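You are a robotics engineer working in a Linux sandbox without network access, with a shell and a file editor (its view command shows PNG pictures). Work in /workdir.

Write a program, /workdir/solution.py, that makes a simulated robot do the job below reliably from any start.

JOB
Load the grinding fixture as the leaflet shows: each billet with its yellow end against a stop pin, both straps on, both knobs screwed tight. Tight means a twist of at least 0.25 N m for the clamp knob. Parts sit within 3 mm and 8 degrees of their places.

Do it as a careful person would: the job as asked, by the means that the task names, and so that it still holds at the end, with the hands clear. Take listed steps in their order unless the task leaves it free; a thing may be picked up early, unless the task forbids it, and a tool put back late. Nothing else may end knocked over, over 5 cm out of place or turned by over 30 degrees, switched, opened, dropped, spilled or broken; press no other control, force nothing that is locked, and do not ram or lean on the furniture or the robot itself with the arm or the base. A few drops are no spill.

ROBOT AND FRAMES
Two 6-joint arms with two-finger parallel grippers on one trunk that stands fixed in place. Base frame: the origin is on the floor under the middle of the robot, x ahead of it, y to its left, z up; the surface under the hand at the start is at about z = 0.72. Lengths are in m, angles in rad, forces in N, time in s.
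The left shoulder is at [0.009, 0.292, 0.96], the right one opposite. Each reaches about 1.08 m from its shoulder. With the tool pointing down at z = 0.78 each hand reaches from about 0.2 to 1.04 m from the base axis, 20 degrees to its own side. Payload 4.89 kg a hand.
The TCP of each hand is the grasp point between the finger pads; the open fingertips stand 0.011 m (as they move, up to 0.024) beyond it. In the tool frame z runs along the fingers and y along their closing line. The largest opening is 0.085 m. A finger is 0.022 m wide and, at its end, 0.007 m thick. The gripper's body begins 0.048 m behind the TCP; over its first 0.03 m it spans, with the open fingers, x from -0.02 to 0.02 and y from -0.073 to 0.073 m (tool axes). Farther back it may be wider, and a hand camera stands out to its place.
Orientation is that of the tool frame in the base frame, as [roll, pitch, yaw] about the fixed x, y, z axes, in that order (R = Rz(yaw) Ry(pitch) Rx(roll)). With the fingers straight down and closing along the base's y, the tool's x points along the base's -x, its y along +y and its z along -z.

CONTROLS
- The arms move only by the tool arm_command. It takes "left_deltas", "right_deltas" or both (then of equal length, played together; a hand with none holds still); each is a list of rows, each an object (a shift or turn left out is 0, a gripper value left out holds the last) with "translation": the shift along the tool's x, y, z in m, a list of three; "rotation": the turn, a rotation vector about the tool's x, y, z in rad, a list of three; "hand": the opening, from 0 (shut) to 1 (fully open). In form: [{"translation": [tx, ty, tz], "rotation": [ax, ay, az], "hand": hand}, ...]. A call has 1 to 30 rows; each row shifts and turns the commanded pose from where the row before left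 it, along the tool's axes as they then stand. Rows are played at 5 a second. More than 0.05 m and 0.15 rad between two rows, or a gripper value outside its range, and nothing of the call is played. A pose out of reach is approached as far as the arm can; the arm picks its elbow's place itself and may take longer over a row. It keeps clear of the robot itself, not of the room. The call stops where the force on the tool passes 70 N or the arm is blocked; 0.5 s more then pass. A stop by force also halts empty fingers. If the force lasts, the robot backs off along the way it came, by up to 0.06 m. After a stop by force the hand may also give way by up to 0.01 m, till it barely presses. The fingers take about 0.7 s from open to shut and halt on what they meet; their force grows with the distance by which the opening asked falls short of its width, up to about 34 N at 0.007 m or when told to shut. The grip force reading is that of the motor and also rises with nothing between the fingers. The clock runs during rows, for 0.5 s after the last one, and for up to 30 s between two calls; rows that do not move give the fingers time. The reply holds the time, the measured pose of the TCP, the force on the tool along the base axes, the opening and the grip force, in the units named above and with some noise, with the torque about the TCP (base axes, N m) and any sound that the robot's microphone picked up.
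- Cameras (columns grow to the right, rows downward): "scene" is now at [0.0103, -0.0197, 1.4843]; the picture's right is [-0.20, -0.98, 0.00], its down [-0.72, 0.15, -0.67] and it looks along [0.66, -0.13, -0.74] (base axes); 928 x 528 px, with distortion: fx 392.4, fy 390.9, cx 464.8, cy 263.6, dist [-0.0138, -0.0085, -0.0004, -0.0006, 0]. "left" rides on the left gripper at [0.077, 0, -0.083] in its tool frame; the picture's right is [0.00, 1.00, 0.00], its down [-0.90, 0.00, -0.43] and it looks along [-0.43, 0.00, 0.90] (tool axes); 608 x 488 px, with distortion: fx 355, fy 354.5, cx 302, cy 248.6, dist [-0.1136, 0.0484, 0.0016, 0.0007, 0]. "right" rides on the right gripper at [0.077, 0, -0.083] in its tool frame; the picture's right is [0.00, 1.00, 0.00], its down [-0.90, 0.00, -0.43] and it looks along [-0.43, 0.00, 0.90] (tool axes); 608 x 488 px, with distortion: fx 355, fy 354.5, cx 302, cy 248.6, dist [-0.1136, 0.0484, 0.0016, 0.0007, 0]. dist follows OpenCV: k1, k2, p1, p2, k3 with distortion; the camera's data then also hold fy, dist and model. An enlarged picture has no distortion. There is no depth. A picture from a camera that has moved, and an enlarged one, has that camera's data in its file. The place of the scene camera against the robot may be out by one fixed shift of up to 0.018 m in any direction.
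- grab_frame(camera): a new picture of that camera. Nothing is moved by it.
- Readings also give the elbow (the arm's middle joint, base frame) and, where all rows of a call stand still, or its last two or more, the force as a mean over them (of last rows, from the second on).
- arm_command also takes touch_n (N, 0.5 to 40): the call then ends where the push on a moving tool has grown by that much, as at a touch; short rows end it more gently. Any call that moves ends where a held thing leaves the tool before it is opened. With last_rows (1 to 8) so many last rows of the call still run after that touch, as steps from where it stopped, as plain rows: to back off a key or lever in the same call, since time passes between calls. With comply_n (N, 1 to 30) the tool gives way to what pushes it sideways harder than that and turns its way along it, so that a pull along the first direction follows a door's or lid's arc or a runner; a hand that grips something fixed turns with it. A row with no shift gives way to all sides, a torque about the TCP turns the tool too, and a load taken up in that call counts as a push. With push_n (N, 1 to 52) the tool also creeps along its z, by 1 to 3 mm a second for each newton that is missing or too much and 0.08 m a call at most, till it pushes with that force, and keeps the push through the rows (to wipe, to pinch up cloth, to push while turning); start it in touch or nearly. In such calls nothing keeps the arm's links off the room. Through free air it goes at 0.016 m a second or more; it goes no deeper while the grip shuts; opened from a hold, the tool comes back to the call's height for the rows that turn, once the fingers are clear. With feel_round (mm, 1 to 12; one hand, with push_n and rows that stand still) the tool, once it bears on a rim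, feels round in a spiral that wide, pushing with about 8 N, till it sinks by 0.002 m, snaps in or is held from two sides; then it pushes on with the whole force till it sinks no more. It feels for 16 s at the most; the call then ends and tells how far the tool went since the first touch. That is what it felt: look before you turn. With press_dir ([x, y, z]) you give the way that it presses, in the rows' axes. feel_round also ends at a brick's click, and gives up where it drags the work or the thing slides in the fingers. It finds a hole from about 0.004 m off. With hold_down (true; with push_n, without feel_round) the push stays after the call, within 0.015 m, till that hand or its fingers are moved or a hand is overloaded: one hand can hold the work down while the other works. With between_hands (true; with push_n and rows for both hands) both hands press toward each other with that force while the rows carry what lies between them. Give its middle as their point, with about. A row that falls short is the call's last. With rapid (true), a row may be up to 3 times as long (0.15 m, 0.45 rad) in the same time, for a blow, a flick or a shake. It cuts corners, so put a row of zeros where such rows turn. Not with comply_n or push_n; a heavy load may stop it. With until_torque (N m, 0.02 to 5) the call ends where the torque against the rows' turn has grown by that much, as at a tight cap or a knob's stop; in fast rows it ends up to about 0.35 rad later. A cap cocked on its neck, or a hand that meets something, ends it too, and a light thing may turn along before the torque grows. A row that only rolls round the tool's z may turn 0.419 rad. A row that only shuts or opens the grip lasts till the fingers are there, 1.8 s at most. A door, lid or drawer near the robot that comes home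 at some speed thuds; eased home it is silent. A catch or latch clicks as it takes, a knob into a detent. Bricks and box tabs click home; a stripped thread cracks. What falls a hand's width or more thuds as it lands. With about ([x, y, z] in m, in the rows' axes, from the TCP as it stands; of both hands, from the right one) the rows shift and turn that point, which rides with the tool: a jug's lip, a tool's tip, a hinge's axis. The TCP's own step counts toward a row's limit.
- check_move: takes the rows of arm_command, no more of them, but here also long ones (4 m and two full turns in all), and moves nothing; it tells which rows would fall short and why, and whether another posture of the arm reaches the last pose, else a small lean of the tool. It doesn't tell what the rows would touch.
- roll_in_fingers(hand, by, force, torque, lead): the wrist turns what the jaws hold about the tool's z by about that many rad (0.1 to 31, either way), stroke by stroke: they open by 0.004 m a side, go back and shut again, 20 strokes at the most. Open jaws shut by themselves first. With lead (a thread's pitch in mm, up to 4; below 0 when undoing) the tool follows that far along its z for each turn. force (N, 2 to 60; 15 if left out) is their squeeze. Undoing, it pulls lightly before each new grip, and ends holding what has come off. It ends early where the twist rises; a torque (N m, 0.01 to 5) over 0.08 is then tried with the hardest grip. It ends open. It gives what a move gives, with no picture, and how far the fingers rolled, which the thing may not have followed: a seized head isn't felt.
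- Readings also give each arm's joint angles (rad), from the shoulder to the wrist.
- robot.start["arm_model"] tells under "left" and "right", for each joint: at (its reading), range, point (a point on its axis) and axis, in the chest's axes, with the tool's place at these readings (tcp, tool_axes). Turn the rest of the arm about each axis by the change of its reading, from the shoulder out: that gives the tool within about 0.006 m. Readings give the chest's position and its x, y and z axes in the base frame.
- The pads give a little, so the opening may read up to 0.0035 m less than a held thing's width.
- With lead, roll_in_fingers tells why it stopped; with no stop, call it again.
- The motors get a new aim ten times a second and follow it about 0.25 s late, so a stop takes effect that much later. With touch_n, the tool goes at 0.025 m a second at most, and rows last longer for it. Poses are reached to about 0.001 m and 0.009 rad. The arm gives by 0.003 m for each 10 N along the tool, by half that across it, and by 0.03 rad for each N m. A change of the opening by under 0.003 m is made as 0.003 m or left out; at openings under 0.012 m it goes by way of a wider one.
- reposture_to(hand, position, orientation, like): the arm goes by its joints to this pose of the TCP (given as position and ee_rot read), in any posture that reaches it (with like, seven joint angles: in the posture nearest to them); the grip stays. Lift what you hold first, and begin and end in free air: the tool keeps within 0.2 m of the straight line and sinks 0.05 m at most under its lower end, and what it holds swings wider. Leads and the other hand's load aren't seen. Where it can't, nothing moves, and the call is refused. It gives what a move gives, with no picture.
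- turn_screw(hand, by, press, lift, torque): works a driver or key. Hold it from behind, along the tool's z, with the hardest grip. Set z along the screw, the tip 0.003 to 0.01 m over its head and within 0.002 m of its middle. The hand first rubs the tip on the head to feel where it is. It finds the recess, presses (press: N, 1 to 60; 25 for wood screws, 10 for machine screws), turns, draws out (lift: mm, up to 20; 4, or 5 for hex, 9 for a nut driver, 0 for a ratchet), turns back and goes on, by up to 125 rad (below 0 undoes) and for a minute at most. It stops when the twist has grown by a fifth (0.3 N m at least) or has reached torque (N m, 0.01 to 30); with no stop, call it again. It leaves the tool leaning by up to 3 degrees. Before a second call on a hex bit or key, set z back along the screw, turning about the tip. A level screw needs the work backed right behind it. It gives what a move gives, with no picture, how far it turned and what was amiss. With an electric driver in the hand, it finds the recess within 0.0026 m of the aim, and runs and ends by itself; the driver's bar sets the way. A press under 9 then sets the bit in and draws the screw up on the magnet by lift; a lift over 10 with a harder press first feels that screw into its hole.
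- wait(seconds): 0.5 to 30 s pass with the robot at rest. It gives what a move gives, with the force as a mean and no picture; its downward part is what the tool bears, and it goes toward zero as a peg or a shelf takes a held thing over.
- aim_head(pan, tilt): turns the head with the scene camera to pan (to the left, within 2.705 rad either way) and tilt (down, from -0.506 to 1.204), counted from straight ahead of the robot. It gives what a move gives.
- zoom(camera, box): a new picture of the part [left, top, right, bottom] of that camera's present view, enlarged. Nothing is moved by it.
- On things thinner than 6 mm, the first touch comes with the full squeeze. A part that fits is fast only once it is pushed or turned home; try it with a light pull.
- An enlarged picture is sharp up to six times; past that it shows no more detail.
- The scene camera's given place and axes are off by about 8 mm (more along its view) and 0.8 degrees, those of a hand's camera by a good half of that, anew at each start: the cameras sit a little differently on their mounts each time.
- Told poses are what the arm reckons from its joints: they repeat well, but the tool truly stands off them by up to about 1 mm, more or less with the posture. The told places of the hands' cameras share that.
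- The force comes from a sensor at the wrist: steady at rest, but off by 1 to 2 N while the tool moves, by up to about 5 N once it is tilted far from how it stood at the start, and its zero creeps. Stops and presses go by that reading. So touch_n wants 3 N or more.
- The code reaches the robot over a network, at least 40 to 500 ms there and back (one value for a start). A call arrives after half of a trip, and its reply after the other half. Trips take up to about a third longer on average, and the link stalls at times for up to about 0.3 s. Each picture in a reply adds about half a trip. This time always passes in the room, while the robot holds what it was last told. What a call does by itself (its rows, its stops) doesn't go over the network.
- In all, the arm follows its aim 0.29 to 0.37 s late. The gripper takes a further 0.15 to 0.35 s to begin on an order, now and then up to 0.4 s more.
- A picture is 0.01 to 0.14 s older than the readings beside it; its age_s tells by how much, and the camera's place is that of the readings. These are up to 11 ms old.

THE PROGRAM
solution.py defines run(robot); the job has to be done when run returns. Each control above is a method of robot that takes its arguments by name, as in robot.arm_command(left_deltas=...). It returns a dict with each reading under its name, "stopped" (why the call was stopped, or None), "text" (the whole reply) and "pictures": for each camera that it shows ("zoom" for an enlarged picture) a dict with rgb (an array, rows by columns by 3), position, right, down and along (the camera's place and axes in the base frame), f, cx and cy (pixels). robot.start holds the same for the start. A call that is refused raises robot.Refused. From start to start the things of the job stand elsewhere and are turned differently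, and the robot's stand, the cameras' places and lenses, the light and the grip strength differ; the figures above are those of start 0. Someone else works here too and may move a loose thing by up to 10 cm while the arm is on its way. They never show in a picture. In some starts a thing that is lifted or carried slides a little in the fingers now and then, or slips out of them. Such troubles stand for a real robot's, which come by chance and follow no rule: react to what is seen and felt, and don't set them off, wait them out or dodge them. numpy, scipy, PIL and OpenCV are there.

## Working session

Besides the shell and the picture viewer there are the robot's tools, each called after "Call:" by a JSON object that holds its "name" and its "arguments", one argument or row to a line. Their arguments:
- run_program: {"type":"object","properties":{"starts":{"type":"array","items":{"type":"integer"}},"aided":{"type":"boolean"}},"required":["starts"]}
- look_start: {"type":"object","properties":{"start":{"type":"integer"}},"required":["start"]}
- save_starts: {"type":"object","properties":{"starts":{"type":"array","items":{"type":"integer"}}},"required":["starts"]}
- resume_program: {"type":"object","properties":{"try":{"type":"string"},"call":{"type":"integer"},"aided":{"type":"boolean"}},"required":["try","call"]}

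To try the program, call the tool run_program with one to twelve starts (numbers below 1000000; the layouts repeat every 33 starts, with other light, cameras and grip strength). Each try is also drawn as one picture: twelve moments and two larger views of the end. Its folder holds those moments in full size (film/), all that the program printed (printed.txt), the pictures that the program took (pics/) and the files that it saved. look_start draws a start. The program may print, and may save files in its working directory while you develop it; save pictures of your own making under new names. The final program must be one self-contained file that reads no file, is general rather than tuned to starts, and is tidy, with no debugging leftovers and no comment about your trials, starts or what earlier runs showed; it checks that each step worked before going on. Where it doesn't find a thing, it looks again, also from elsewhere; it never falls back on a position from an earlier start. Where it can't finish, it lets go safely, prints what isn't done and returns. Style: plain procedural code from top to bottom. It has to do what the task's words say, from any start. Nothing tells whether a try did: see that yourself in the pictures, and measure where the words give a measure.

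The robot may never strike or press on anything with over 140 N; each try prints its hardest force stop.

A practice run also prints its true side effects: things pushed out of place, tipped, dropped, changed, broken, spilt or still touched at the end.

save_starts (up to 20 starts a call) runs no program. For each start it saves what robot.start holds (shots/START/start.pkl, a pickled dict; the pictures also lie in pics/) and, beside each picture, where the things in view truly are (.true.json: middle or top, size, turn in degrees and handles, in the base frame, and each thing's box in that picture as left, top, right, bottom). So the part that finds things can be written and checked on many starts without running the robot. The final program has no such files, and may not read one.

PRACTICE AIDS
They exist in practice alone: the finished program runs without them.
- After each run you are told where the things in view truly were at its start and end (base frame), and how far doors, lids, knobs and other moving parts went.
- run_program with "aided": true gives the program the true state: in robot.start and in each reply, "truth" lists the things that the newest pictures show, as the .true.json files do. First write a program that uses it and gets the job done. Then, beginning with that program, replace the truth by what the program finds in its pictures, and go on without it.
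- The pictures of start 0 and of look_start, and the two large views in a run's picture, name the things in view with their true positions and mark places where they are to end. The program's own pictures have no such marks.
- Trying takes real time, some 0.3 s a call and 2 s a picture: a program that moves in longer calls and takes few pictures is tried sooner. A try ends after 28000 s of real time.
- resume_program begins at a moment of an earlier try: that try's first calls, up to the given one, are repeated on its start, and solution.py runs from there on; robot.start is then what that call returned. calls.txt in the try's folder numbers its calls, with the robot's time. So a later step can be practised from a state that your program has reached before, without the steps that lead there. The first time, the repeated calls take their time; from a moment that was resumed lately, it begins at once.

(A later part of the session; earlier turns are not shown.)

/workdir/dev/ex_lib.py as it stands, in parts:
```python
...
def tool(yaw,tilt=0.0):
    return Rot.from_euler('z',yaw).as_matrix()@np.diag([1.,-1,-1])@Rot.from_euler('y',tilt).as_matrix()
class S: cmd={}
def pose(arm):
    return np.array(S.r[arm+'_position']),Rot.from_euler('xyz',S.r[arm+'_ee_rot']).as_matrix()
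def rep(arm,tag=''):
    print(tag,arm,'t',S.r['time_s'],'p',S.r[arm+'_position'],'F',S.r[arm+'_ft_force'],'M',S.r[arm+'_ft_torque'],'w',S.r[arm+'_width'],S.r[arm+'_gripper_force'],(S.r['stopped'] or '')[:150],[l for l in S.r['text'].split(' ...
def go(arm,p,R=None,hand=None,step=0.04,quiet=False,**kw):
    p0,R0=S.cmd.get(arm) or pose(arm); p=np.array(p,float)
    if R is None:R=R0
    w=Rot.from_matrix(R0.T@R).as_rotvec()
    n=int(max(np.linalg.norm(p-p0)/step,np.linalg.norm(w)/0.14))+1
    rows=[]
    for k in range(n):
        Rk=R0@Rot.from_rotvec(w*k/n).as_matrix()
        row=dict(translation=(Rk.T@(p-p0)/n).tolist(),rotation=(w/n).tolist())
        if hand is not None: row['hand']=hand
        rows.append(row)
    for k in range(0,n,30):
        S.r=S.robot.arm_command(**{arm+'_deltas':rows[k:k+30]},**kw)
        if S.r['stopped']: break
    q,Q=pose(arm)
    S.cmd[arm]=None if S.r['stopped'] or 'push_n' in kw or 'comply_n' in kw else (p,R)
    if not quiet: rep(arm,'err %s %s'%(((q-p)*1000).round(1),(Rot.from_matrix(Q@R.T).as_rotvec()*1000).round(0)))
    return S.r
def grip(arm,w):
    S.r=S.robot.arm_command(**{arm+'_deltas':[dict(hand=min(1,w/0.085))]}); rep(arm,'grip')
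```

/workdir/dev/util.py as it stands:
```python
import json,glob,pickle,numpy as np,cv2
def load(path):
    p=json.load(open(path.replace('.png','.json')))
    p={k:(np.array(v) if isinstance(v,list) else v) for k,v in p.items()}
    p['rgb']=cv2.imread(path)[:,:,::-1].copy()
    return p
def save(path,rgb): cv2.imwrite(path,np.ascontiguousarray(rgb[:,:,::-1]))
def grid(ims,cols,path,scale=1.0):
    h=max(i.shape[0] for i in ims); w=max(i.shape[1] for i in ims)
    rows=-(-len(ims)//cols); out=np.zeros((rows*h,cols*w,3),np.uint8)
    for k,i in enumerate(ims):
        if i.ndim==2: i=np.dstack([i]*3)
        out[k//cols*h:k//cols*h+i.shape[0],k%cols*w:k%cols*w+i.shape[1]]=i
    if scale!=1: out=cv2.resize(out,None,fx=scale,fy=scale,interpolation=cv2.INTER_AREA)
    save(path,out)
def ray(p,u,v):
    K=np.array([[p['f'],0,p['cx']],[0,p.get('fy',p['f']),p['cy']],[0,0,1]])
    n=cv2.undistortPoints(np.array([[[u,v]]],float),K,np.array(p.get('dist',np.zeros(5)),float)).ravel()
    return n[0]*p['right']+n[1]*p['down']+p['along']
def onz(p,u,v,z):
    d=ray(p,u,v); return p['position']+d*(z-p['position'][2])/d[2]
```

Call:
{"name": "run_program", "arguments": {
  "starts": [0]
}}

```text
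start 0: the program ran to its end; ended at 41 s after 30 calls; force stops 0; side effects: none; picture: runs/005_start0/film.png
truly, at the start (base frame, m): stop pin middle [0.699, -0.323, 0.745], turned -135.0 degrees; short billet middle [0.885, 0.214, 0.736], turned -30.0 degrees; stop pin middle [0.668, -0.354, 0.745], turned -135.0 degrees; short billet middle [0.901, 0.1, 0.736], turned -121.0 degrees; stop pin middle [0.637, -0.385, 0.745], turned -135.0 degrees; short billet middle [1.06, 0.082, 0.736], turned 26.0 degrees; stop pin middle [0.573, -0.428, 0.741], turned -132.0 degrees; short billet middle [0.986, 0.047, 0.736], turned -164.0 degrees; clamp strap middle [0.561, -0.247, 0.73], turned -124.0 degrees; clamp strap middle [0.579, -0.313, 0.73], turned -129.0 degrees; clamp knob middle [0.631, -0.079, 0.733], turned -87.0 degrees; clamp knob middle [0.517, -0.192, 0.733], turned 156.0 degrees
truly, at the end (base frame, m): stop pin middle [0.699, -0.323, 0.745], turned -135.0 degrees; short billet middle [0.885, 0.214, 0.736], turned -30.0 degrees; stop pin middle [0.668, -0.354, 0.745], turned -135.0 degrees; short billet middle [0.901, 0.1, 0.736], turned -121.0 degrees; stop pin middle [0.637, -0.385, 0.745], turned -135.0 degrees; short billet middle [1.06, 0.082, 0.736], turned 26.0 degrees; stop pin middle [0.573, -0.428, 0.741], turned -132.0 degrees; short billet middle [0.986, 0.047, 0.736], turned -164.0 degrees; clamp strap middle [0.561, -0.247, 0.73], turned -124.0 degrees; clamp strap middle [0.579, -0.313, 0.73], turned -129.0 degrees; clamp knob middle [0.631, -0.079, 0.733], turned -87.0 degrees; clamp knob middle [0.517, -0.192, 0.733], turned 156.0 degrees
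0.0] M [-0.03, 0.01, 0.0] w 0.0853 0.1  []
err [-0.3 -0.2 -0.3] [-2. -2.  2.] right t 8.3 p [0.4997, -0.0987, 0.9497] F [-0.1, 0.0, 0.2] M [0.01, -0.01, 0.0] w 0.0853 0.0  []
err [-0.3  0.3 -0.4] [-1. -2.  2.] right t 9.4 p [0.4997, -0.0997, 0.9496] F [-0.3, -0.1, -0.1] M [0.03, -0.03, 0.01] w 0.0853 0.0  []
err [ 0.2  0.5 -0.4] [-2. -2.  2.] right t 10.5 p [0.5007, -0.0995, 0.9496] F [-0.5, 0.1, -0.4] M [-0.01, -0.07, 0.01] w 0.0853 0.1  []
err [-0.3  0.5 -0.5] [-2. -2.  2.] right t 11.6 p [0.5007, -0.0995, 0.9495] F [-0.4, -0.4, 0.1] M [0.07, -0.04, 0.01] w 0.0853 0.0  []
err [-0.4  0.5 -0.4] [-2. -2.  2.] right t 12.6 p [0.4996, -0.0995, 0.9496] F [-0.5, 0.1, 0.4] M [-0.01, -0.06, 0.01] w 0.0853 0.0  []
err [-0.1  0.6  0.1] [-1. -4.  2.] right t 13.9 p [0.4999, -0.0994, 1.0001] F [-0.7, 0.7, 0.0] M [-0.08, -0.1, 0.0] w 0.0853 0.0  []
err [-0.1  0.3  0.3] [-2. -2.  2.] right t 15.2 p [0.4999, -0.0997, 0.9503] F [-0.5, -0.2, 0.8] M [0.02, -0.06, 0.02] w 0.0853 0.1  []
err [0.  0.2 0.4] [-2. -2.  2.] right t 16.3 p [0.5, -0.0998, 0.9504] F [-0.1, 0.1, 0.7] M [-0.02, -0.01, 0.03] w 0.0853 0.1  []
[0.5       0.1219357 1.0337687] [[ 0.      1.      0.    ]
 [ 0.4305  0.     -0.9026]
 [-0.9026  0.     -0.4305]]
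err [-0.1 -0.1 -0.9] [-4. -4.  4.] left t 18.5 p [0.4499, 0.2999, 1.0991] F [-0.2, 0.2, -0.4] M [-0.01, -0.02, -0.01] w 0.0853 0.1  []
err [ 0.1 -0.2 -0.8] [-4.  1.  1.] left t 21.8 p [0.4501, 0.2998, 1.0992] F [0.4, -0.1, -0.6] M [0.01, 0.06, -0.01] w 0.0853 0.1  []
err [ 0.   0.1 -0.1] [-3.  0.  5.] left t 24.6 p [0.5, 0.122, 1.0337] F [1.4, 0.4, 0.8] M [-0.08, 0.12, -0.19] w 0.0853 0.0  []
err [0.  0.2 0.4] [-2. -2.  2.] right t 25.7 p [0.5, -0.0998, 0.9504] F [-0.4, 0.0, 1.3] M [0.01, -0.05, 0.03] w 0.0853 0.0  []
grip right t 26.8 p [0.5, -0.0998, 0.9504] F [-0.7, 0.0, 1.0] M [0.0, -0.09, 0.02] w 0.0853 0.1  []
grip right t 29.1 p [0.5, -0.0998, 0.9504] F [-0.7, 0.2, 1.2] M [-0.01, -0.09, 0.03] w 0.0328 0.1  []
grip right t 30.8 p [0.5, -0.0998, 0.9504] F [-0.5, 0.1, 1.3] M [-0.01, -0.05, 0.02] w 0.012 0.0  []
err [0.1 0.4 0.5] [-2.  0. -4.] right t 34.4 p [0.5001, -0.0996, 0.9505] F [0.1, 0.2, 0.8] M [-0.05, 0.01, 0.02] w 0.012 0.0  []
grip right t 36.2 p [0.5, -0.0996, 0.9505] F [0.0, 0.3, 1.1] M [-0.06, 0.0, 0.03] w 0.0848 0.1  []
grip right t 38.5 p [0.5, -0.0996, 0.9505] F [0.1, 0.2, 1.4] M [-0.04, 0.01, 0.02] w 0.0328 0.1  []
grip right t 40.2 p [0.5, -0.0996, 0.9505] F [0.0, 0.3, 1.2] M [-0.04, 0.0, 0.03] w 0.0117 0.1  []
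42.362966775894165
```

```bash
cd /workdir; d=$(ls -d runs/* | tail -1); ls $d/pics | grep -v json | tr '\n' ' '; cut -c1-200 $d/printed.txt | head -22;  python3 -c "
import sys; sys.path.insert(0,'dev')
from util import *
fs=sorted(glob.glob('$d/pics/*zoom.png'))
grid([load(f)['rgb'] for f in fs],3,'/tmp/a.png')
"
```

```text
000_left.png 000_right.png 000_scene.png 023_zoom.png 026_zoom.png 028_zoom.png 032_zoom.png 034_zoom.png 037_zoom.png err [-0.8  0.5  0.1] [-4. -2.  1.] right t 3.0 p [0.4992, -0.0995, 0.9501] F [-0.1, -0.1, 0.0] M [0.04, -0.02, 0.01] w 0.0853 0.0  []
err [-0.5  0.3 -0.4] [-1. -2.  2.] right t 4.1 p [0.4995, -0.0997, 0.9696] F [0.1, 0.2, 0.3] M [-0.01, 0.02, 0.0] w 0.0853 0.1  []
err [-0.2  0.5 -0.3] [-2. -2.  2.] right t 5.1 p [0.4998, -0.0995, 0.9497] F [-0.3, -0.2, 1.0] M [0.04, -0.04, 0.03] w 0.0853 0.1  []
err [-0.3 -0.2  0. ] [-1. -2.  2.] right t 6.2 p [0.5027, -0.1002, 0.95] F [-0.2, -0.1, 0.2] M [0.02, -0.03, 0.02] w 0.0853 0.0  []
err [-0.3  0.3 -0.4] [-2. -2.  2.] right t 7.3 p [0.4997, -0.0997, 0.9496] F [0.0, 0.3, 0.0] M [-0.03, 0.01, 0.0] w 0.0853 0.1  []
err [-0.3 -0.2 -0.3] [-2. -2.  2.] right t 8.3 p [0.4997, -0.0987, 0.9497] F [-0.1, 0.0, 0.2] M [0.01, -0.01, 0.0] w 0.0853 0.0  []
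err [-0.3  0.3 -0.4] [-1. -2.  2.] right t 9.4 p [0.4997, -0.0997, 0.9496] F [-0.3, -0.1, -0.1] M [0.03, -0.03, 0.01] w 0.0853 0.0  []
err [ 0.2  0.5 -0.4] [-2. -2.  2.] right t 10.5 p [0.5007, -0.0995, 0.9496] F [-0.5, 0.1, -0.4] M [-0.01, -0.07, 0.01] w 0.0853 0.1  []
err [-0.3  0.5 -0.5] [-2. -2.  2.] right t 11.6 p [0.5007, -0.0995, 0.9495] F [-0.4, -0.4, 0.1] M [0.07, -0.04, 0.01] w 0.0853 0.0  []
err [-0.4  0.5 -0.4] [-2. -2.  2.] right t 12.6 p [0.4996, -0.0995, 0.9496] F [-0.5, 0.1, 0.4] M [-0.01, -0.06, 0.01] w 0.0853 0.0  []
err [-0.1  0.6  0.1] [-1. -4.  2.] right t 13.9 p [0.4999, -0.0994, 1.0001] F [-0.7, 0.7, 0.0] M [-0.08, -0.1, 0.0] w 0.0853 0.0  []
err [-0.1  0.3  0.3] [-2. -2.  2.] right t 15.2 p [0.4999, -0.0997, 0.9503] F [-0.5, -0.2, 0.8] M [0.02, -0.06, 0.02] w 0.0853 0.1  []
err [0.  0.2 0.4] [-2. -2.  2.] right t 16.3 p [0.5, -0.0998, 0.9504] F [-0.1, 0.1, 0.7] M [-0.02, -0.01, 0.03] w 0.0853 0.1  []
[0.5       0.1219357 1.0337687] [[ 0.      1.      0.    ]
 [ 0.4305  0.     -0.9026]
 [-0.9026  0.     -0.4305]]
err [-0.1 -0.1 -0.9] [-4. -4.  4.] left t 18.5 p [0.4499, 0.2999, 1.0991] F [-0.2, 0.2, -0.4] M [-0.01, -0.02, -0.01] w 0.0853 0.1  []
err [ 0.1 -0.2 -0.8] [-4.  1.  1.] left t 21.8 p [0.4501, 0.2998, 1.0992] F [0.4, -0.1, -0.6] M [0.01, 0.06, -0.01] w 0.0853 0.1  []
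err [ 0.   0.1 -0.1] [-3.  0.  5.] left t 24.6 p [0.5, 0.122, 1.0337] F [1.4, 0.4, 0.8] M [-0.08, 0.12, -0.19] w 0.0853 0.0  []
err [0.  0.2 0.4] [-2. -2.  2.] right t 25.7 p [0.5, -0.0998, 0.9504] F [-0.4, 0.0, 1.3] M [0.01, -0.05, 0.03] w 0.0853 0.0  []
grip right t 26.8 p [0.5, -0.0998, 0.9504] F [-0.7, 0.0, 1.0] M [0.0, -0.09, 0.02] w 0.0853 0.1  []
grip right t 29.1 p [0.5, -0.0998, 0.9504] F [-0.7, 0.2, 1.2] M [-0.01, -0.09, 0.03] w 0.0328 0.1  []
```

```bash
cd /workdir; cat > /tmp/m.py <<'E'
import sys; sys.path.insert(0,'dev')
from util import *
fs=sorted(glob.glob('runs/005_start0/pics/*zoom.png'))
ims=[]
for f in [fs[i] for i in (1,3,4)]:
    p=load(f)
    gx,gz=np.meshgrid(np.arange(-120,120,0.4)/1000,np.arange(170,-40,-0.4)/1000)
    W=np.dstack([0.5+gx,gx*0-0.1,0.9504+gz]); q=(W-p['position'])@np.array([p['right'],p['down'],p['along']]).T
    im=cv2.remap(p['rgb'],(q[...,0]/q[...,2]*p['f']+p['cx']).astype('f4'),(q[...,1]/q[...,2]*p['f']+p['cy']).astype('f4'),cv2.INTER_LINEAR)
    im=(255*(im/255.)**0.5).astype('u1')
    for t in range(-120,121,20): cv2.line(im,(int((t+120)*2.5),0),(int((t+120)*2.5),600),(255,0,0) if t else (0,255,0),1)
    for t in range(-40,171,20): cv2.line(im,(0,int((170-t)*2.5)),(600,int((170-t)*2.5)),(255,0,0) if t else (0,255,0),1)
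    ims.append(im)
grid(ims,3,'/tmp/a.png')
E
python3 /tmp/m.py
```

```text
(no output)
```

View /tmp/a.png

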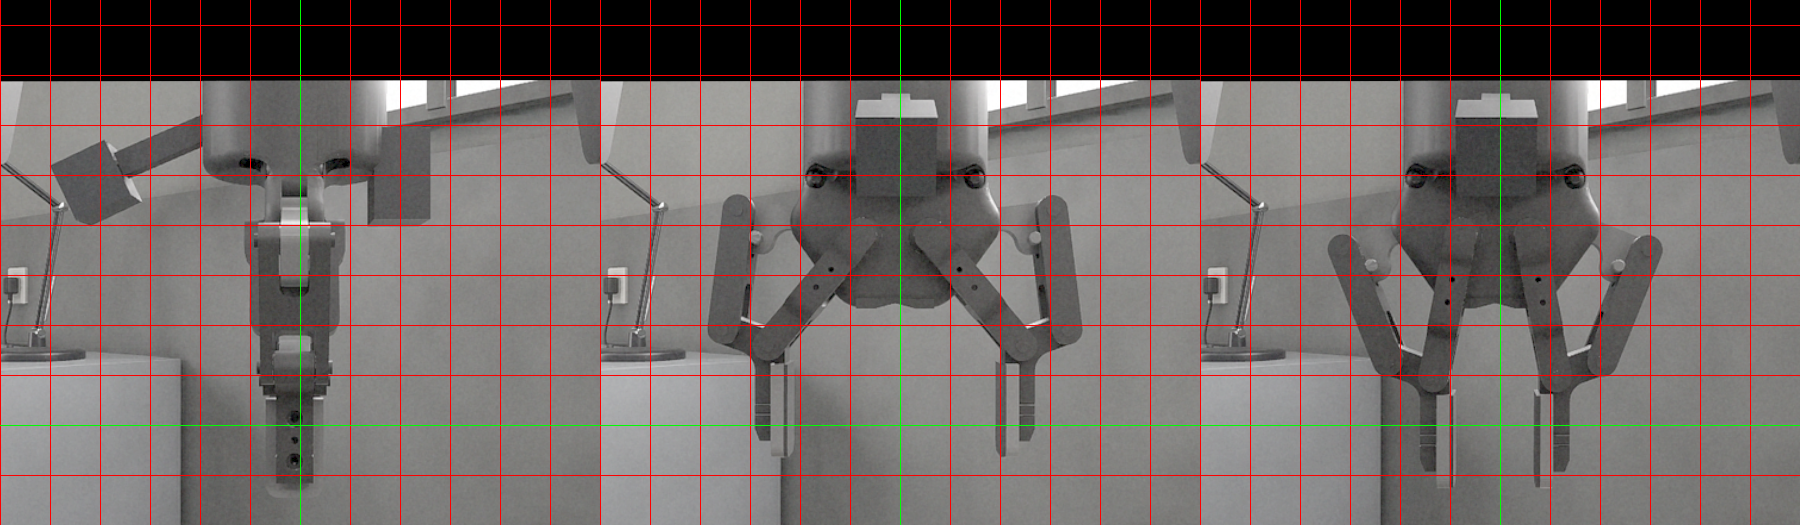

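```bash
cd /workdir/dev; cat > ex4.py <<'E'
FO=np.array([0.77365,-0.12158,0]); FY=-2.3538
EX=np.array([np.cos(FY),np.sin(FY),0]); EY=np.array([-np.sin(FY),np.cos(FY),0]); Z=np.array([0,0,1.])
def fx(x,y,z): return FO+EX*x+EY*y+Z*z
def truth(name,r=None):
    r=r or S.robot.grab_frame(camera='scene')
    for t in r['truth']:
        if name in t['name']:
            d=np.array(t['centre'])-FO; print('   ',t['name'],t['centre'],'fix',round(d@EX,4),round(d@EY,4),'yaw',t['yaw'],'tilt',t['tilt'],{k:v for k,v in t.items() if k not in('name','centre','yaw','tilt','size','foot_top_z','box')})
def run(robot):
    S.robot=robot; S.r=robot.start
    go('left',[0.4,0.5,1.05])
    R=tool(FY+1.5*np.pi)
    go('right',[0.6,-0.3,1.0],R)
    pins=[(0.699,-0.323,0.766),(0.668,-0.354,0.766),(0.637,-0.385,0.766),(0.573,-0.428,0.762)]
    for k,(p,hx,off) in enumerate(zip(pins,(-0.098,-0.034,0.034,0.098),(0,0.0012,0.0025,0))):
        p=np.array(p)+Z*0.0055
        go('right',p+Z*0.08,R,hand=0.4)
        robot.zoom(camera='right',box=[152,128,452,368])
        go('right',p+Z*0.025); go('right',p,touch_n=5)
        grip('right',0)
        go('right',p+Z*0.09,step=0.02)
        h=fx(hx+off,0.0356,0.7705)
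        go('right',h+Z*0.09); go('right',h+Z*0.024)
        r=robot.zoom(camera='right',box=[202,240,402,400]); truth('pin',r)
        go('right',h-Z*0.006,touch_n=4,step=0.002)
        if pose('right')[0][2]>0.78:
            S.r=robot.arm_command(right_deltas=[{}]*3,push_n=10,feel_round=4); S.cmd['right']=None; rep('right','feel')
        S.r=robot.arm_command(right_deltas=[{}]*8,push_n=15); S.cmd['right']=None; rep('right','push')
        grip('right',0.03)
        go('right',pose('right')[0]+Z*0.09,R)
    truth('pin',robot.zoom(camera='right',box=[0,0,608,488]))
    go('right',[0.35,-0.45,1.05],tool(np.pi))
    truth('pin')
E
cat ex_lib.py ex4.py > ../solution.py
```

```text
(no output)
```

Call:
{"name": "run_program", "arguments": {
  "starts": [0],
  "aided": true
}}

```text
start 0: the program ran to its end; ended at 110 s after 60 calls; force stops 0; side effects: none; picture: runs/006_start0/film.png
truly, at the start (base frame, m): stop pin middle [0.699, -0.323, 0.745], turned -135.0 degrees; short billet middle [0.885, 0.214, 0.736], turned -30.0 degrees; stop pin middle [0.668, -0.354, 0.745], turned -135.0 degrees; short billet middle [0.901, 0.1, 0.736], turned -121.0 degrees; stop pin middle [0.637, -0.385, 0.745], turned -135.0 degrees; short billet middle [1.06, 0.082, 0.736], turned 26.0 degrees; stop pin middle [0.573, -0.428, 0.741], turned -132.0 degrees; short billet middle [0.986, 0.047, 0.736], turned -164.0 degrees; clamp strap middle [0.561, -0.247, 0.73], turned -124.0 degrees; clamp strap middle [0.579, -0.313, 0.73], turned -129.0 degrees; clamp knob middle [0.631, -0.079, 0.733], turned -87.0 degrees; clamp knob middle [0.517, -0.192, 0.733], turned 156.0 degrees
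truly, at the end (base frame, m): stop pin middle [0.867, -0.078, 0.747], turned -135.0 degrees; short billet middle [0.885, 0.214, 0.736], turned -30.0 degrees; stop pin middle [0.822, -0.123, 0.747], turned -135.0 degrees; short billet middle [0.901, 0.1, 0.736], turned -121.0 degrees; stop pin middle [0.774, -0.171, 0.747], turned -135.0 degrees; short billet middle [1.06, 0.082, 0.736], turned 26.0 degrees; stop pin middle [0.728, -0.216, 0.747], turned -131.0 degrees; short billet middle [0.986, 0.047, 0.736], turned -164.0 degrees; clamp strap middle [0.561, -0.247, 0.73], turned -124.0 degrees; clamp strap middle [0.579, -0.313, 0.73], turned -129.0 degrees; clamp knob middle [0.631, -0.079, 0.733], turned -87.0 degrees; clamp knob middle [0.517, -0.192, 0.733], turned 156.0 degrees
01] w 0.0343 0.1  []
grip right t 89.4 p [0.5726, -0.4284, 0.761] F [0.1, 0.7, 0.4] M [-0.09, 0.0, 0.02] w 0.012 33.2  []
err [-0.1 -0.1 -6.9] [-1.  4.  3.] right t 91.3 p [0.5729, -0.4281, 0.8506] F [-0.8, 0.9, -0.4] M [-0.11, -0.11, 0.0] w 0.012 34.0  []
err [-0.6 -0.4 -7.3] [-3.  3.  3.] right t 93.6 p [0.7292, -0.2166, 0.8532] F [-0.3, 0.3, -0.9] M [-0.04, -0.04, 0.01] w 0.012 33.8  []
err [-0.6 -0.2 -7.1] [-3.  3.  3.] right t 94.8 p [0.7292, -0.2164, 0.7874] F [-0.5, 0.5, 0.2] M [-0.07, -0.07, 0.04] w 0.012 34.2  []
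    stop pin [0.867, -0.078, 0.747] fix -0.0967 0.0354 yaw -135.0 tilt 0 {}
    stop pin [0.822, -0.123, 0.747] fix -0.0331 0.0353 yaw -135.0 tilt 0 {}
    stop pin [0.774, -0.171, 0.747] fix 0.0348 0.0351 yaw -135.0 tilt 0 {}
    stop pin [0.729, -0.217, 0.767] fix 0.0991 0.0357 yaw -131.0 tilt 0 {}
err [-1.1  0.3 15.9] [-1.  4.  3.] right t 97.0 p [0.7287, -0.2159, 0.7804] F [-0.8, 1.2, 1.2] M [-0.03, 0.05, 0.03] w 0.012 33.8 stopped in row 6 (right hand): the force on the tool changed by as much as was asked; the commanded pose now lies on the row's line, as far along as t []
feel right t 100.3 p [0.7282, -0.2157, 0.7671] F [-0.6, 0.3, 1.9] M [0.0, -0.08, 0.02] w 0.012 34.0 stopped in row 3 (right hand): it sank and bears again, or is held from two sides; the commanded pose is now the measured one ['the right tool went since the first touch: [-0.0008, 0.0006, -0.0133]']
push right t 102.8 p [0.7284, -0.2154, 0.767] F [-3.9, -0.3, 13.3] M [-0.01, 0.03, 0.01] w 0.012 33.6  []
grip right t 104.7 p [0.7284, -0.2155, 0.767] F [-0.4, -0.2, -0.2] M [-0.04, -0.09, 0.02] w 0.0304 0.0  []
err [ 0.3 -0.1 -6.3] [-3.  3.  3.] right t 106.1 p [0.7287, -0.2156, 0.8507] F [0.2, 0.0, 0.4] M [0.0, 0.05, -0.01] w 0.0304 0.0  []
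    stop pin [0.867, -0.078, 0.747] fix -0.0967 0.0354 yaw -135.0 tilt 0 {}
    stop pin [0.822, -0.123, 0.747] fix -0.0331 0.0353 yaw -135.0 tilt 0 {}
    stop pin [0.774, -0.171, 0.747] fix 0.0348 0.0351 yaw -135.0 tilt 0 {}
    stop pin [0.728, -0.216, 0.747] fix 0.0991 0.0342 yaw -131.0 tilt 0 {}
err [-0.1  0.6 -7.2] [-4. -2. -2.] right t 109.8 p [0.3499, -0.4494, 1.0428] F [-0.2, 0.6, 0.2] M [-0.07, -0.01, 0.01] w 0.0304 0.0  []
    stop pin [0.867, -0.078, 0.747] fix -0.0967 0.0354 yaw -135.0 tilt 0 {}
    stop pin [0.822, -0.123, 0.747] fix -0.0331 0.0353 yaw -135.0 tilt 0 {}
    stop pin [0.774, -0.171, 0.747] fix 0.0348 0.0351 yaw -135.0 tilt 0 {}
    stop pin [0.728, -0.216, 0.747] fix 0.0991 0.0342 yaw -131.0 tilt 0 {}
```

```bash
cd /workdir; d=$(ls -d runs/* | tail -1); grep -v "^err.*  \[\]$" $d/printed.txt | cut -c1-420;  python3 -c "
import sys; sys.path.insert(0,'dev')
from util import *
fs=sorted(glob.glob('$d/pics/*zoom.png'))
grid([load(fs[i])['rgb'] for i in (0,1,5,6,7,8)],3,'/tmp/a.png',0.7)
"
```

```text
grip right t 12.2 p [0.699, -0.3226, 0.7709] F [0.0, 0.0, 0.5] M [0.01, 0.01, 0.03] w 0.012 33.6  []
    stop pin [0.869, -0.078, 0.768] fix -0.0982 0.0368 yaw -135.0 tilt 0 {}
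    stop pin [0.668, -0.354, 0.745] fix 0.2393 0.0891 yaw -135.0 tilt 0 {}
    stop pin [0.637, -0.385, 0.745] fix 0.2831 0.089 yaw -135.0 tilt 0 {}
    stop pin [0.573, -0.428, 0.741] fix 0.3587 0.0739 yaw -132.0 tilt 0 {}
err [ 0.1  0.6 22.3] [-1.  1.  2.] right t 20.3 p [0.8681, -0.0766, 0.7868] F [-1.9, 0.6, 1.8] M [-0.04, -0.11, 0.02] w 0.012 34.3 stopped in row 7 (right hand): the force on the tool changed by as much as was asked; the commanded pose now lies on the row's line, as far along as t []
feel right t 24.6 p [0.867, -0.0768, 0.7732] F [-0.4, 0.8, 1.5] M [-0.08, -0.05, 0.02] w 0.012 34.6 stopped in row 3 (right hand): it sank and bears again, or is held from two sides; the commanded pose is now the measured one ['the right tool went since the first touch: [-0.0008, 0.0, -0.0133]']
push right t 27.0 p [0.8671, -0.0767, 0.7731] F [-4.0, -1.0, 13.1] M [-0.05, 0.04, 0.01] w 0.012 33.5  []
grip right t 29.4 p [0.867, -0.0768, 0.7732] F [-0.3, 0.4, 0.6] M [-0.05, -0.04, 0.02] w 0.0304 0.0  []
grip right t 38.6 p [0.6693, -0.3544, 0.7638] F [-0.5, 0.5, 1.0] M [-0.06, -0.07, 0.01] w 0.012 34.0  []
    stop pin [0.867, -0.078, 0.747] fix -0.0967 0.0354 yaw -135.0 tilt 0 {}
    stop pin [0.822, -0.124, 0.769] fix -0.0324 0.036 yaw -135.0 tilt 0 {}
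    stop pin [0.637, -0.385, 0.745] fix 0.2831 0.089 yaw -135.0 tilt 0 {}
    stop pin [0.573, -0.428, 0.741] fix 0.3587 0.0739 yaw -132.0 tilt 0 {}
err [ 0.8  0.4 14.6] [0. 3. 0.] right t 46.4 p [0.8228, -0.123, 0.7791] F [-1.3, 1.0, 0.6] M [0.02, -0.08, 0.02] w 0.012 34.0 stopped in row 7 (right hand): the force on the tool changed by as much as was asked; the commanded pose now lies on the row's line, as far along as t []
push right t 48.9 p [0.8226, -0.1228, 0.7659] F [-7.3, 2.1, 15.3] M [0.03, 0.09, 0.01] w 0.012 33.5  []
grip right t 51.2 p [0.8225, -0.1228, 0.766] F [-0.4, 0.2, 1.1] M [-0.02, -0.05, 0.02] w 0.0304 0.0  []
grip right t 60.5 p [0.637, -0.3852, 0.7649] F [0.2, 0.3, 0.6] M [-0.03, 0.04, 0.03] w 0.012 33.8  []
    stop pin [0.867, -0.078, 0.747] fix -0.0967 0.0354 yaw -135.0 tilt 0 {}
    stop pin [0.822, -0.123, 0.747] fix -0.0331 0.0353 yaw -135.0 tilt 0 {}
    stop pin [0.774, -0.174, 0.768] fix 0.0369 0.0372 yaw -135.0 tilt 0 {}
    stop pin [0.573, -0.428, 0.741] fix 0.3587 0.0739 yaw -132.0 tilt 0 {}
err [ 0.5 -0.9 16.2] [-2. -2.  2.] right t 70.1 p [0.7736, -0.1735, 0.7807] F [0.5, 0.5, 2.0] M [-0.07, 0.02, 0.02] w 0.012 33.5 stopped in row 7 (right hand): the force on the tool changed by as much as was asked; the commanded pose now lies on the row's line, as far along as t []
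feel right t 75.4 p [0.7731, -0.1711, 0.7669] F [0.2, 1.1, 1.1] M [-0.03, -0.03, 0.0] w 0.012 33.8 stopped in row 3 (right hand): it sank and bears again, or is held from two sides; the commanded pose is now the measured one ['the right tool went since the first touch: [-0.0005, 0.0023, -0.014]']
push right t 77.9 p [0.7733, -0.1709, 0.7667] F [-3.7, 0.1, 14.7] M [-0.09, 0.08, 0.0] w 0.012 34.0  []
grip right t 80.2 p [0.7733, -0.1708, 0.7669] F [-0.4, 0.2, 0.3] M [-0.04, -0.05, 0.01] w 0.0304 0.1  []
grip right t 89.4 p [0.5726, -0.4284, 0.761] F [0.1, 0.7, 0.4] M [-0.09, 0.0, 0.02] w 0.012 33.2  []
    stop pin [0.867, -0.078, 0.747] fix -0.0967 0.0354 yaw -135.0 tilt 0 {}
    stop pin [0.822, -0.123, 0.747] fix -0.0331 0.0353 yaw -135.0 tilt 0 {}
    stop pin [0.774, -0.171, 0.747] fix 0.0348 0.0351 yaw -135.0 tilt 0 {}
    stop pin [0.729, -0.217, 0.767] fix 0.0991 0.0357 yaw -131.0 tilt 0 {}
err [-1.1  0.3 15.9] [-1.  4.  3.] right t 97.0 p [0.7287, -0.2159, 0.7804] F [-0.8, 1.2, 1.2] M [-0.03, 0.05, 0.03] w 0.012 33.8 stopped in row 6 (right hand): the force on the tool changed by as much as was asked; the commanded pose now lies on the row's line, as far along as t []
feel right t 100.3 p [0.7282, -0.2157, 0.7671] F [-0.6, 0.3, 1.9] M [0.0, -0.08, 0.02] w 0.012 34.0 stopped in row 3 (right hand): it sank and bears again, or is held from two sides; the commanded pose is now the measured one ['the right tool went since the first touch: [-0.0008, 0.0006, -0.0133]']
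push right t 102.8 p [0.7284, -0.2154, 0.767] F [-3.9, -0.3, 13.3] M [-0.01, 0.03, 0.01] w 0.012 33.6  []
grip right t 104.7 p [0.7284, -0.2155, 0.767] F [-0.4, -0.2, -0.2] M [-0.04, -0.09, 0.02] w 0.0304 0.0  []
    stop pin [0.867, -0.078, 0.747] fix -0.0967 0.0354 yaw -135.0 tilt 0 {}
    stop pin [0.822, -0.123, 0.747] fix -0.0331 0.0353 yaw -135.0 tilt 0 {}
    stop pin [0.774, -0.171, 0.747] fix 0.0348 0.0351 yaw -135.0 tilt 0 {}
    stop pin [0.728, -0.216, 0.747] fix 0.0991 0.0342 yaw -131.0 tilt 0 {}
    stop pin [0.867, -0.078, 0.747] fix -0.0967 0.0354 yaw -135.0 tilt 0 {}
    stop pin [0.822, -0.123, 0.747] fix -0.0331 0.0353 yaw -135.0 tilt 0 {}
    stop pin [0.774, -0.171, 0.747] fix 0.0348 0.0351 yaw -135.0 tilt 0 {}
    stop pin [0.728, -0.216, 0.747] fix 0.0991 0.0342 yaw -131.0 tilt 0 {}
```

View /tmp/a.png

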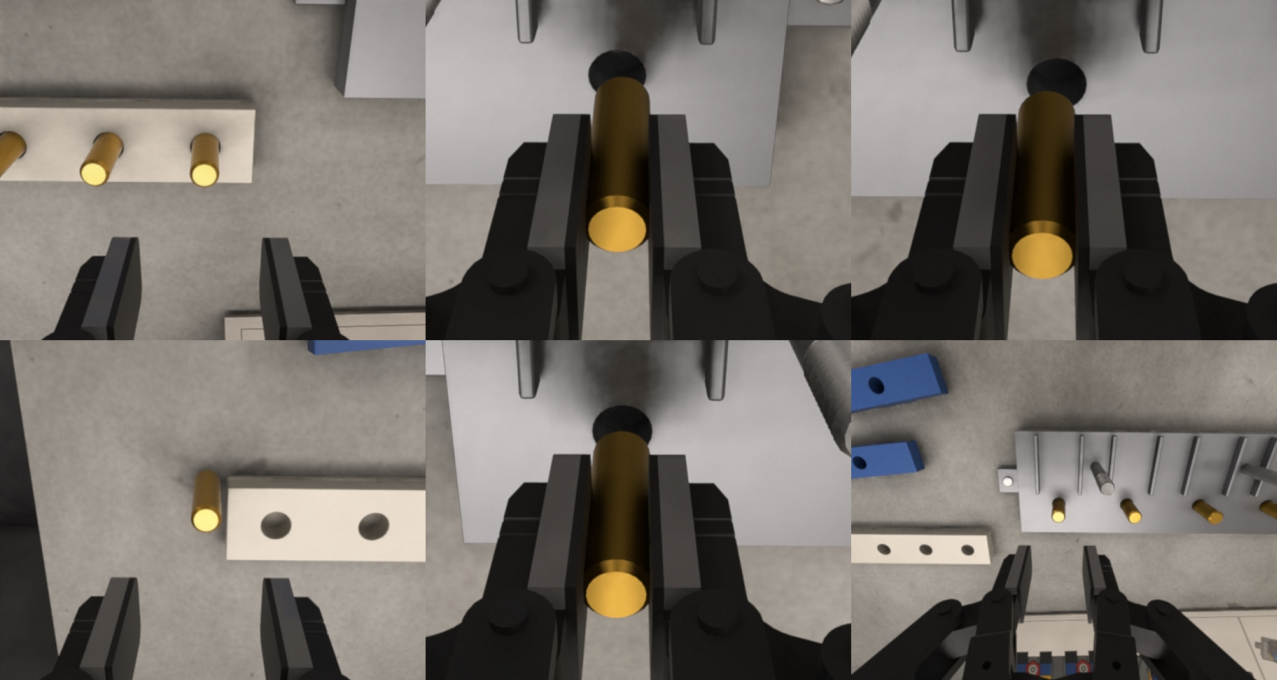

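```bash
cd /workdir; cat > /tmp/m.py <<'E'
import sys; sys.path.insert(0,'dev')
from util import *
from scipy.spatial.transform import Rotation as Rot
def tool(yaw,tilt=0.0):
    return Rot.from_euler('z',yaw).as_matrix()@np.diag([1.,-1,-1])@Rot.from_euler('y',tilt).as_matrix()
def kin(s,p,R):
    b=np.array([0.06,s*0.42,0.96]); z=R[:,2]; w=p-0.242*z; d=w-b
    phi=np.arctan2(d[1],d[0])+s*np.arcsin(0.134/np.hypot(d[0],d[1]))
    n=np.array([-np.sin(phi),np.cos(phi),0]); e=np.cross(z,n); e/=np.linalg.norm(e)
    p5=w-0.1*e; p4=p5+s*0.127*n
    return np.linalg.norm(p4-b),np.arctan2(np.cross(e,-R[:,0])@z,e@-R[:,0]),p5,p4
d=pickle.load(open('shots/0/start.pkl','rb'))
for s,a in((1,'left'),(-1,'right')):
    m=d['arm_model'][a];P=np.array(m['point'])
    print(kin(s,np.array(d[a+'_position']),Rot.from_euler('xyz',d[a+'_ee_rot']).as_matrix()),m['at'],np.linalg.norm(P[4]-P[0]),np.linalg.norm(P[4]-P[3]),np.linalg.norm(P[3]-P[0]))
for st in range(20):
    o=[]
    for t in json.load(open(f'shots/{st}/pics/000_scene.true.json'))['things']:
        if 'billet' not in t['name']: continue
        c=np.array(t['centre']); y=np.radians(t['yaw']); ey=np.array([-np.sin(y),np.cos(y),0]); ex=np.array([np.cos(y),np.sin(y),0])
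        best=None
        for tilt in np.radians([0,10,20,30,35,40,45,50]):
          c2=[]
          for k in range(4):
            for sg in (1,-1):
              for off in ((-.02,0,.02) if k%2 else (0,)):
                R=tool(y+k*np.pi/2,sg*tilt); p=c+ey*off+[0,0,0.004]-R[:,2]*(0.014 if k%2 else 0.008)
                L,j6,p5,p4=kin(1,p,R)
                if abs(j6)<2.95: c2.append((L,k%2,int(np.degrees(sg*tilt))))
          best=min(c2)
          if best[0]<0.811: break
        o.append('%.3f %s %d'%(best[0],'side' if best[1] else 'ends',best[2]))
    print(st,o)
E
python3 /tmp/m.py
```

```text
(np.float64(0.6128817039104891), np.float64(-0.3816211894347059), array([0.46219285, 0.11505088, 1.3325291 ]), array([0.50930312, 0.23298995, 1.3325291 ])) [0.37943, 0.22969, 0.0, 1.44653, 1.67709, 1.57062, 0.38083] 0.6129621032331444 0.3919910458161002 0.425018846640946
(np.float64(0.5606608810237033), np.float64(-0.3415525156877983), array([ 0.52623888, -0.44277047,  1.29815742]), array([ 0.48389075, -0.56250198,  1.29815742])) [-0.33964, 0.15115, 0.0, 1.63031, 1.7832, 1.57202, -0.34069] 0.5608188745040594 0.39197098106875206 0.42510636316103295
0 ['0.735 side 0', '0.771 side 0', '0.825 side -50', '0.804 ends -29']
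1 ['0.758 side 0', '0.670 side 0', '0.790 side -10', '0.798 side 0']
2 ['0.673 ends 0', '0.644 side 0', '0.808 side -10', '0.837 ends -50']
3 ['0.644 side 0', '0.729 side 0', '0.775 side 0', '0.789 ends -29']
4 ['0.740 side 0', '0.671 side 0', '0.810 side -20', '0.791 side -29']
5 ['0.737 side 0', '0.721 side 0', '0.781 side -10', '0.801 ends -29']
6 ['0.769 side 0', '0.672 side 0', '0.790 side -20', '0.787 side -29']
7 ['0.461 side 0', '0.509 side 0', '0.552 side 0', '0.702 side 0']
8 ['0.660 side 0', '0.686 side 0', '0.769 side -10', '0.798 side -29']
9 ['0.497 side 0', '0.482 side 0', '0.619 side 0', '0.751 side 0']
10 ['0.793 ends -10', '0.676 side 0', '0.740 side 0', '0.779 side -20']
11 ['0.780 side -10', '0.589 side 0', '0.809 ends -45', '0.772 side 0']
12 ['0.437 side 0', '0.465 side 0', '0.537 side 0', '0.747 side 0']
13 ['0.631 side 0', '0.534 side 0', '0.799 side -10', '0.658 side 0']
14 ['0.732 side 0', '0.579 side 0', '0.707 side 0', '0.780 side -10']
15 ['0.701 side 0', '0.692 side 0', '0.805 ends -35', '0.805 side 0']
16 ['0.421 side 0', '0.524 side 0', '0.644 side 0', '0.702 side 0']
17 ['0.763 side 0', '0.677 side 0', '0.781 side -29', '0.798 side -29']
18 ['0.733 side 0', '0.640 side 0', '0.791 side -29', '0.771 side 0']
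19 ['0.767 side 0', '0.720 side 0', '0.830 ends -50', '0.802 side -35']
```

```bash
cd /workdir/dev; python3 - <<'E'
s=open('ex_lib.py').read()
s=s.replace("p0,R0=S.cmd.get(arm) or pose(arm); p=np.array(p,float)","""p0,R0=S.cmd.get(arm) or pose(arm); p=np.array(p,float)
    if np.linalg.norm(p0-pose(arm)[0])>0.0012 and np.linalg.norm(S.r[arm+'_ft_force'])<4: p0,R0=pose(arm)""")
s+='''
FO=np.array([0.77365,-0.12158,0]); FY=-2.3538
EX=np.array([np.cos(FY),np.sin(FY),0]); EY=np.array([-np.sin(FY),np.cos(FY),0]); Z=np.array([0,0,1.])
def fx(x,y,z): return FO+EX*x+EY*y+Z*z
def truth(name,r=None,show=True):
    r=r or S.robot.grab_frame(camera='scene'); out=[]
    for t in r['truth']:
        if name in t['name']:
            out.append(t); d=np.array(t['centre'])-FO
            if show: print('   ',t['name'],t['centre'],'fix',round(d@EX,4),round(d@EY,4),'yaw',t['yaw'],'tilt',t['tilt'],{k:v for k,v in t.items() if k not in('name','centre','yaw','tilt','size','foot_top_z','box')})
    return out
def kin(s,p,R):
    b=np.array([0.06,s*0.42,0.96]); z=R[:,2]; w=p-0.242*z; d=w-b
    phi=np.arctan2(d[1],d[0])+s*np.arcsin(0.134/np.hypot(d[0],d[1]))
    n=np.array([-np.sin(phi),np.cos(phi),0]); e=np.cross(z,n); e/=np.linalg.norm(e)
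    p5=w-0.1*e; p4=p5+s*0.127*n
    return np.linalg.norm(p4-b),np.arctan2(np.cross(e,-R[:,0])@z,e@-R[:,0])
def turnto(arm,p,yaw):
    p0,R0=pose(arm); y0=np.arctan2(R0[1,0],R0[0,0]); s=1 if arm=='left' else -1
    j0=kin(s,p0,tool(y0))[1]; j1=kin(s,np.array(p),tool(yaw))[1]
    d=(yaw-y0+np.pi)%(2*np.pi)-np.pi
    d=min((d,d+2*np.pi,d-2*np.pi),key=lambda d:abs(d+(j1-j0)))
    if abs(d)>2.5: go(arm,(p0+p)/2,tool(y0+d/2),quiet=True)
    go(arm,p,tool(yaw),quiet=True)
'''
open('ex_lib.py','w').write(s)
E
cat > ex5.py <<'E'
def unit(a): return np.array([np.cos(a),np.sin(a),0])
def billet(c,yaw,lane,off=0.0):
    A='left'; c=np.array(c); ey=unit(yaw+np.pi/2)
    p=c-ey*0.0165; p[2]=0.72+0.012+0.0237
    print('kin',kin(1,p,tool(yaw-np.pi/2)))
    turnto(A,p+Z*0.10,yaw-np.pi/2); grip(A,0.055)
    S.robot.zoom(camera=A,box=[152,128,452,368])
    go(A,p+Z*0.04,quiet=True); go(A,p,touch_n=6); grip(A,0)
    go(A,p+Z*0.12,step=0.02)
    truth('billet',S.robot.grab_frame(camera=A))
    q=fx(lane+off,-0.0054-0.0165-0.004,0.74+0.012+0.0237)
    turnto(A,q+Z*0.10,FY-np.pi/2); go(A,q+Z*0.02)
    truth('billet',S.robot.grab_frame(camera=A))
    go(A,q-Z*0.005,touch_n=5,step=0.003)
    go(A,pose(A)[0]+Z*0.001)
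    go(A,pose(A)[0]+EY*0.01,touch_n=6,step=0.001)
    grip(A,0.043)
    go(A,pose(A)[0]+Z*0.10,quiet=True)
    truth('billet',S.robot.grab_frame(camera=A))
def fetch(c,yaw,cam,tilt,off,w,dest):
    A='left'; c=np.array(c); ey=unit(yaw+np.pi/2); R=tool(cam,tilt)
    p=c+ey*off+Z*0.004-R[:,2]*0.012
    print('kin',kin(1,p,R),kin(1,p-R[:,2]*0.08,R))
    turnto(A,p-R[:,2]*0.2-unit(-0.3)*0.05,cam); go(A,p-R[:,2]*0.09,R); grip(A,w)
    S.robot.grab_frame(camera=A)
    go(A,p-R[:,2]*0.04); go(A,p,touch_n=6); print(S.r['left_joint angles']); grip(A,0)
    S.robot.zoom(camera='scene',box=[270,130,450,260])
    go(A,p-R[:,2]*0.03+Z*0.03,step=0.01)
    truth('billet',S.robot.grab_frame(camera=A))
    q=np.r_[dest,p[2]]
    go(A,q+Z*0.05); go(A,q-Z*0.005,touch_n=4); grip(A,w); go(A,pose(A)[0]-R[:,2]*0.1); go(A,pose(A)[0],tool(cam))
    truth('billet',S.robot.grab_frame(camera=A))
def run(robot):
    S.robot=robot; S.r=robot.start
    billet([0.901,0.1,0.736],np.radians(-121),0.098)
    billet([0.885,0.214,0.736],np.radians(-30),0.034,0.002)
    fetch([0.986,0.047,0.736],np.radians(-164),np.radians(-164+90+20),np.radians(-40),-0.015,0.065,[0.8,0.2])
    fetch([1.06,0.082,0.736],np.radians(26),np.radians(26-90+24),np.radians(-45),0.015,0.065,[0.85,0.08])
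E
cat ex_lib.py ex5.py > ../solution.py; python3 -c "
exec(open('../solution.py').read())
print(tool(0,-0.5)[:,2],tool(0,0.5)[:,2],tool(0,0.5)[:,0])"
```

```text
[-0.47942554  0.         -0.87758256] [ 0.47942554  0.         -0.87758256] [0.87758256 0.         0.47942554]
```

```bash
cd /workdir/dev; sed -i 's/np.radians(-40),-0.015/np.radians(40),-0.015/; s/np.radians(-45),0.015/np.radians(45),0.015/' ex5.py; cat ex_lib.py ex5.py > ../solution.py; python3 -c "
exec(open('../solution.py').read())
for c,yaw,cam,tilt,off in (([0.986,0.047,0.736],-164,-54,40,-.015),([1.06,0.082,0.736],26,-40,45,.015)):
    R=tool(np.radians(cam),np.radians(tilt)); p=np.array(c)+unit(np.radians(yaw+90))*off+Z*0.004-R[:,2]*0.012
    print(kin(1,p,R))
"
```

```text
(np.float64(0.76247593709605), np.float64(-2.4424180864293494))
(np.float64(0.8001743175572014), np.float64(-2.6815476100269926))
```

Call:
{"name": "resume_program", "arguments": {
  "try": "006_start0",
  "call": 60,
  "aided": true
}}

```text
start 0: the program ran to its end; ended at 222 s after 67 calls; force stops 0; side effects: none; picture: runs/007_start0/film.png
truly, at the start (base frame, m): stop pin middle [0.699, -0.323, 0.745], turned -135.0 degrees; short billet middle [0.885, 0.214, 0.736], turned -30.0 degrees; stop pin middle [0.668, -0.354, 0.745], turned -135.0 degrees; short billet middle [0.901, 0.1, 0.736], turned -121.0 degrees; stop pin middle [0.637, -0.385, 0.745], turned -135.0 degrees; short billet middle [1.06, 0.082, 0.736], turned 26.0 degrees; stop pin middle [0.573, -0.428, 0.741], turned -132.0 degrees; short billet middle [0.986, 0.047, 0.736], turned -164.0 degrees; clamp strap middle [0.561, -0.247, 0.73], turned -124.0 degrees; clamp strap middle [0.579, -0.313, 0.73], turned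 -129.0 degrees; clamp knob middle [0.631, -0.079, 0.733], turned -87.0 degrees; clamp knob middle [0.517, -0.192, 0.733], turned 156.0 degrees
truly, at the end (base frame, m): stop pin middle [0.867, -0.078, 0.747], turned -135.0 degrees; short billet middle [0.745, -0.142, 0.756], turned -136.0 degrees; stop pin middle [0.822, -0.123, 0.747], turned -135.0 degrees; short billet middle [0.7, -0.187, 0.756], turned -135.0 degrees; stop pin middle [0.773, -0.171, 0.747], turned -136.0 degrees; short billet middle [0.87, 0.063, 0.736], turned 50.0 degrees; short billet middle [0.814, 0.179, 0.736], turned -144.0 degrees; clamp strap middle [0.561, -0.247, 0.73], turned -124.0 degrees; clamp strap middle [0.579, -0.313, 0.73], turned -129.0 degrees; clamp knob middle [0.631, -0.079, 0.733], turned -87.0 degrees; clamp knob middle [0.517, -0.192, 0.733], turned 156.0 degrees; finger nut middle [1.07, 0.351, 0.727], turned -135.0 degrees; finger nut middle [1.119, 0.401, 0.727], turned -135.0 degrees
1 yaw -135.0 tilt 0 {}
    short billet [1.06, 0.082, 0.736] fix -0.3463 0.0594 yaw 26.0 tilt 0 {}
    short billet [0.814, 0.179, 0.736] fix -0.2415 -0.1834 yaw -144.0 tilt 0 {}
kin (np.float64(0.8001743175572014), np.float64(-2.6815476100269926)) (np.float64(0.7429896257829429), np.float64(-2.6477452453953423))
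err [ 0.3 -0.2  0.3] [ 7. -1.  6.] left t 198.9 p [0.9985, 0.1416, 0.8124] F [2.2, -0.5, 0.9] M [0.05, 0.31, -0.08] w 0.0655 0.1  []
grip left t 200.0 p [0.9986, 0.1418, 0.8124] F [1.9, -0.7, 1.1] M [0.11, 0.3, -0.05] w 0.0655 0.1  []
err [0.3 0.1 0.1] [ 5. -5.  6.] left t 201.7 p [1.0256, 0.1192, 0.7769] F [2.8, -0.7, 1.7] M [0.15, 0.41, -0.11] w 0.0655 0.0  []
err [ 0.3 -0.3  0.1] [ 4. -4.  4.] left t 204.2 p [1.0472, 0.1006, 0.7486] F [1.5, -1.1, 1.7] M [0.18, 0.32, 0.01] w 0.0655 0.0  []
[0.089, 1.504, 0.0, 0.412, 2.606, 1.162, 2.684]
grip left t 207.5 p [1.0472, 0.1009, 0.7482] F [1.4, -0.5, 1.5] M [0.13, 0.36, -0.07] w 0.0328 34.3  []
err [0.6 0.2 0.3] [3. 2. 1.] left t 209.8 p [1.0313, 0.1148, 0.8] F [2.1, -0.9, -5.0] M [0.2, 0.4, -0.06] w 0.0328 33.7  []
    short billet [0.745, -0.142, 0.756] fix 0.0347 -0.0059 yaw -136.0 tilt 0 {}
    short billet [0.7, -0.187, 0.756] fix 0.0983 -0.0061 yaw -135.0 tilt 0 {}
    short billet [1.05, 0.098, 0.788] fix -0.3506 0.041 yaw 50.0 tilt 0 {}
    short billet [0.814, 0.179, 0.736] fix -0.2415 -0.1834 yaw -144.0 tilt 0 {}
err [ 0.2 -0.2  0.2] [2. 0. 1.] left t 212.1 p [0.8502, 0.0798, 0.7987] F [2.6, -0.3, -4.9] M [0.15, 0.48, -0.13] w 0.0328 34.3  []
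err [ 0.6 -0.1  4.5] [-1. -1.  1.] left t 215.3 p [0.8506, 0.0799, 0.748] F [1.8, -0.9, -1.9] M [0.18, 0.37, -0.02] w 0.0328 34.4 stopped in row 2 (left hand): the force on the tool changed by as much as was asked; the commanded pose now lies on the row's line, as far along as th []
grip left t 217.9 p [0.8506, 0.0799, 0.7472] F [2.1, -1.0, 1.7] M [0.17, 0.36, -0.05] w 0.0655 0.1  []
err [-0.4 -0.3  0.6] [-0. -0.  1.] left t 219.5 p [0.796, 0.1251, 0.8185] F [2.0, -1.4, 0.8] M [0.17, 0.28, -0.01] w 0.0655 0.0  []
err [-0.6 -0.4  0.5] [-0.  0. -2.] left t 221.6 p [0.7954, 0.1247, 0.819] F [0.0, -0.7, -0.6] M [0.11, 0.02, -0.02] w 0.0655 0.0  []
    short billet [0.745, -0.142, 0.756] fix 0.0347 -0.0059 yaw -136.0 tilt 0 {}
    short billet [0.7, -0.187, 0.756] fix 0.0983 -0.0061 yaw -135.0 tilt 0 {}
    short billet [0.87, 0.063, 0.736] fix -0.1988 -0.0619 yaw 50.0 tilt 0 {}
    short billet [0.814, 0.179, 0.736] fix -0.2415 -0.1834 yaw -144.0 tilt 0 {}
```

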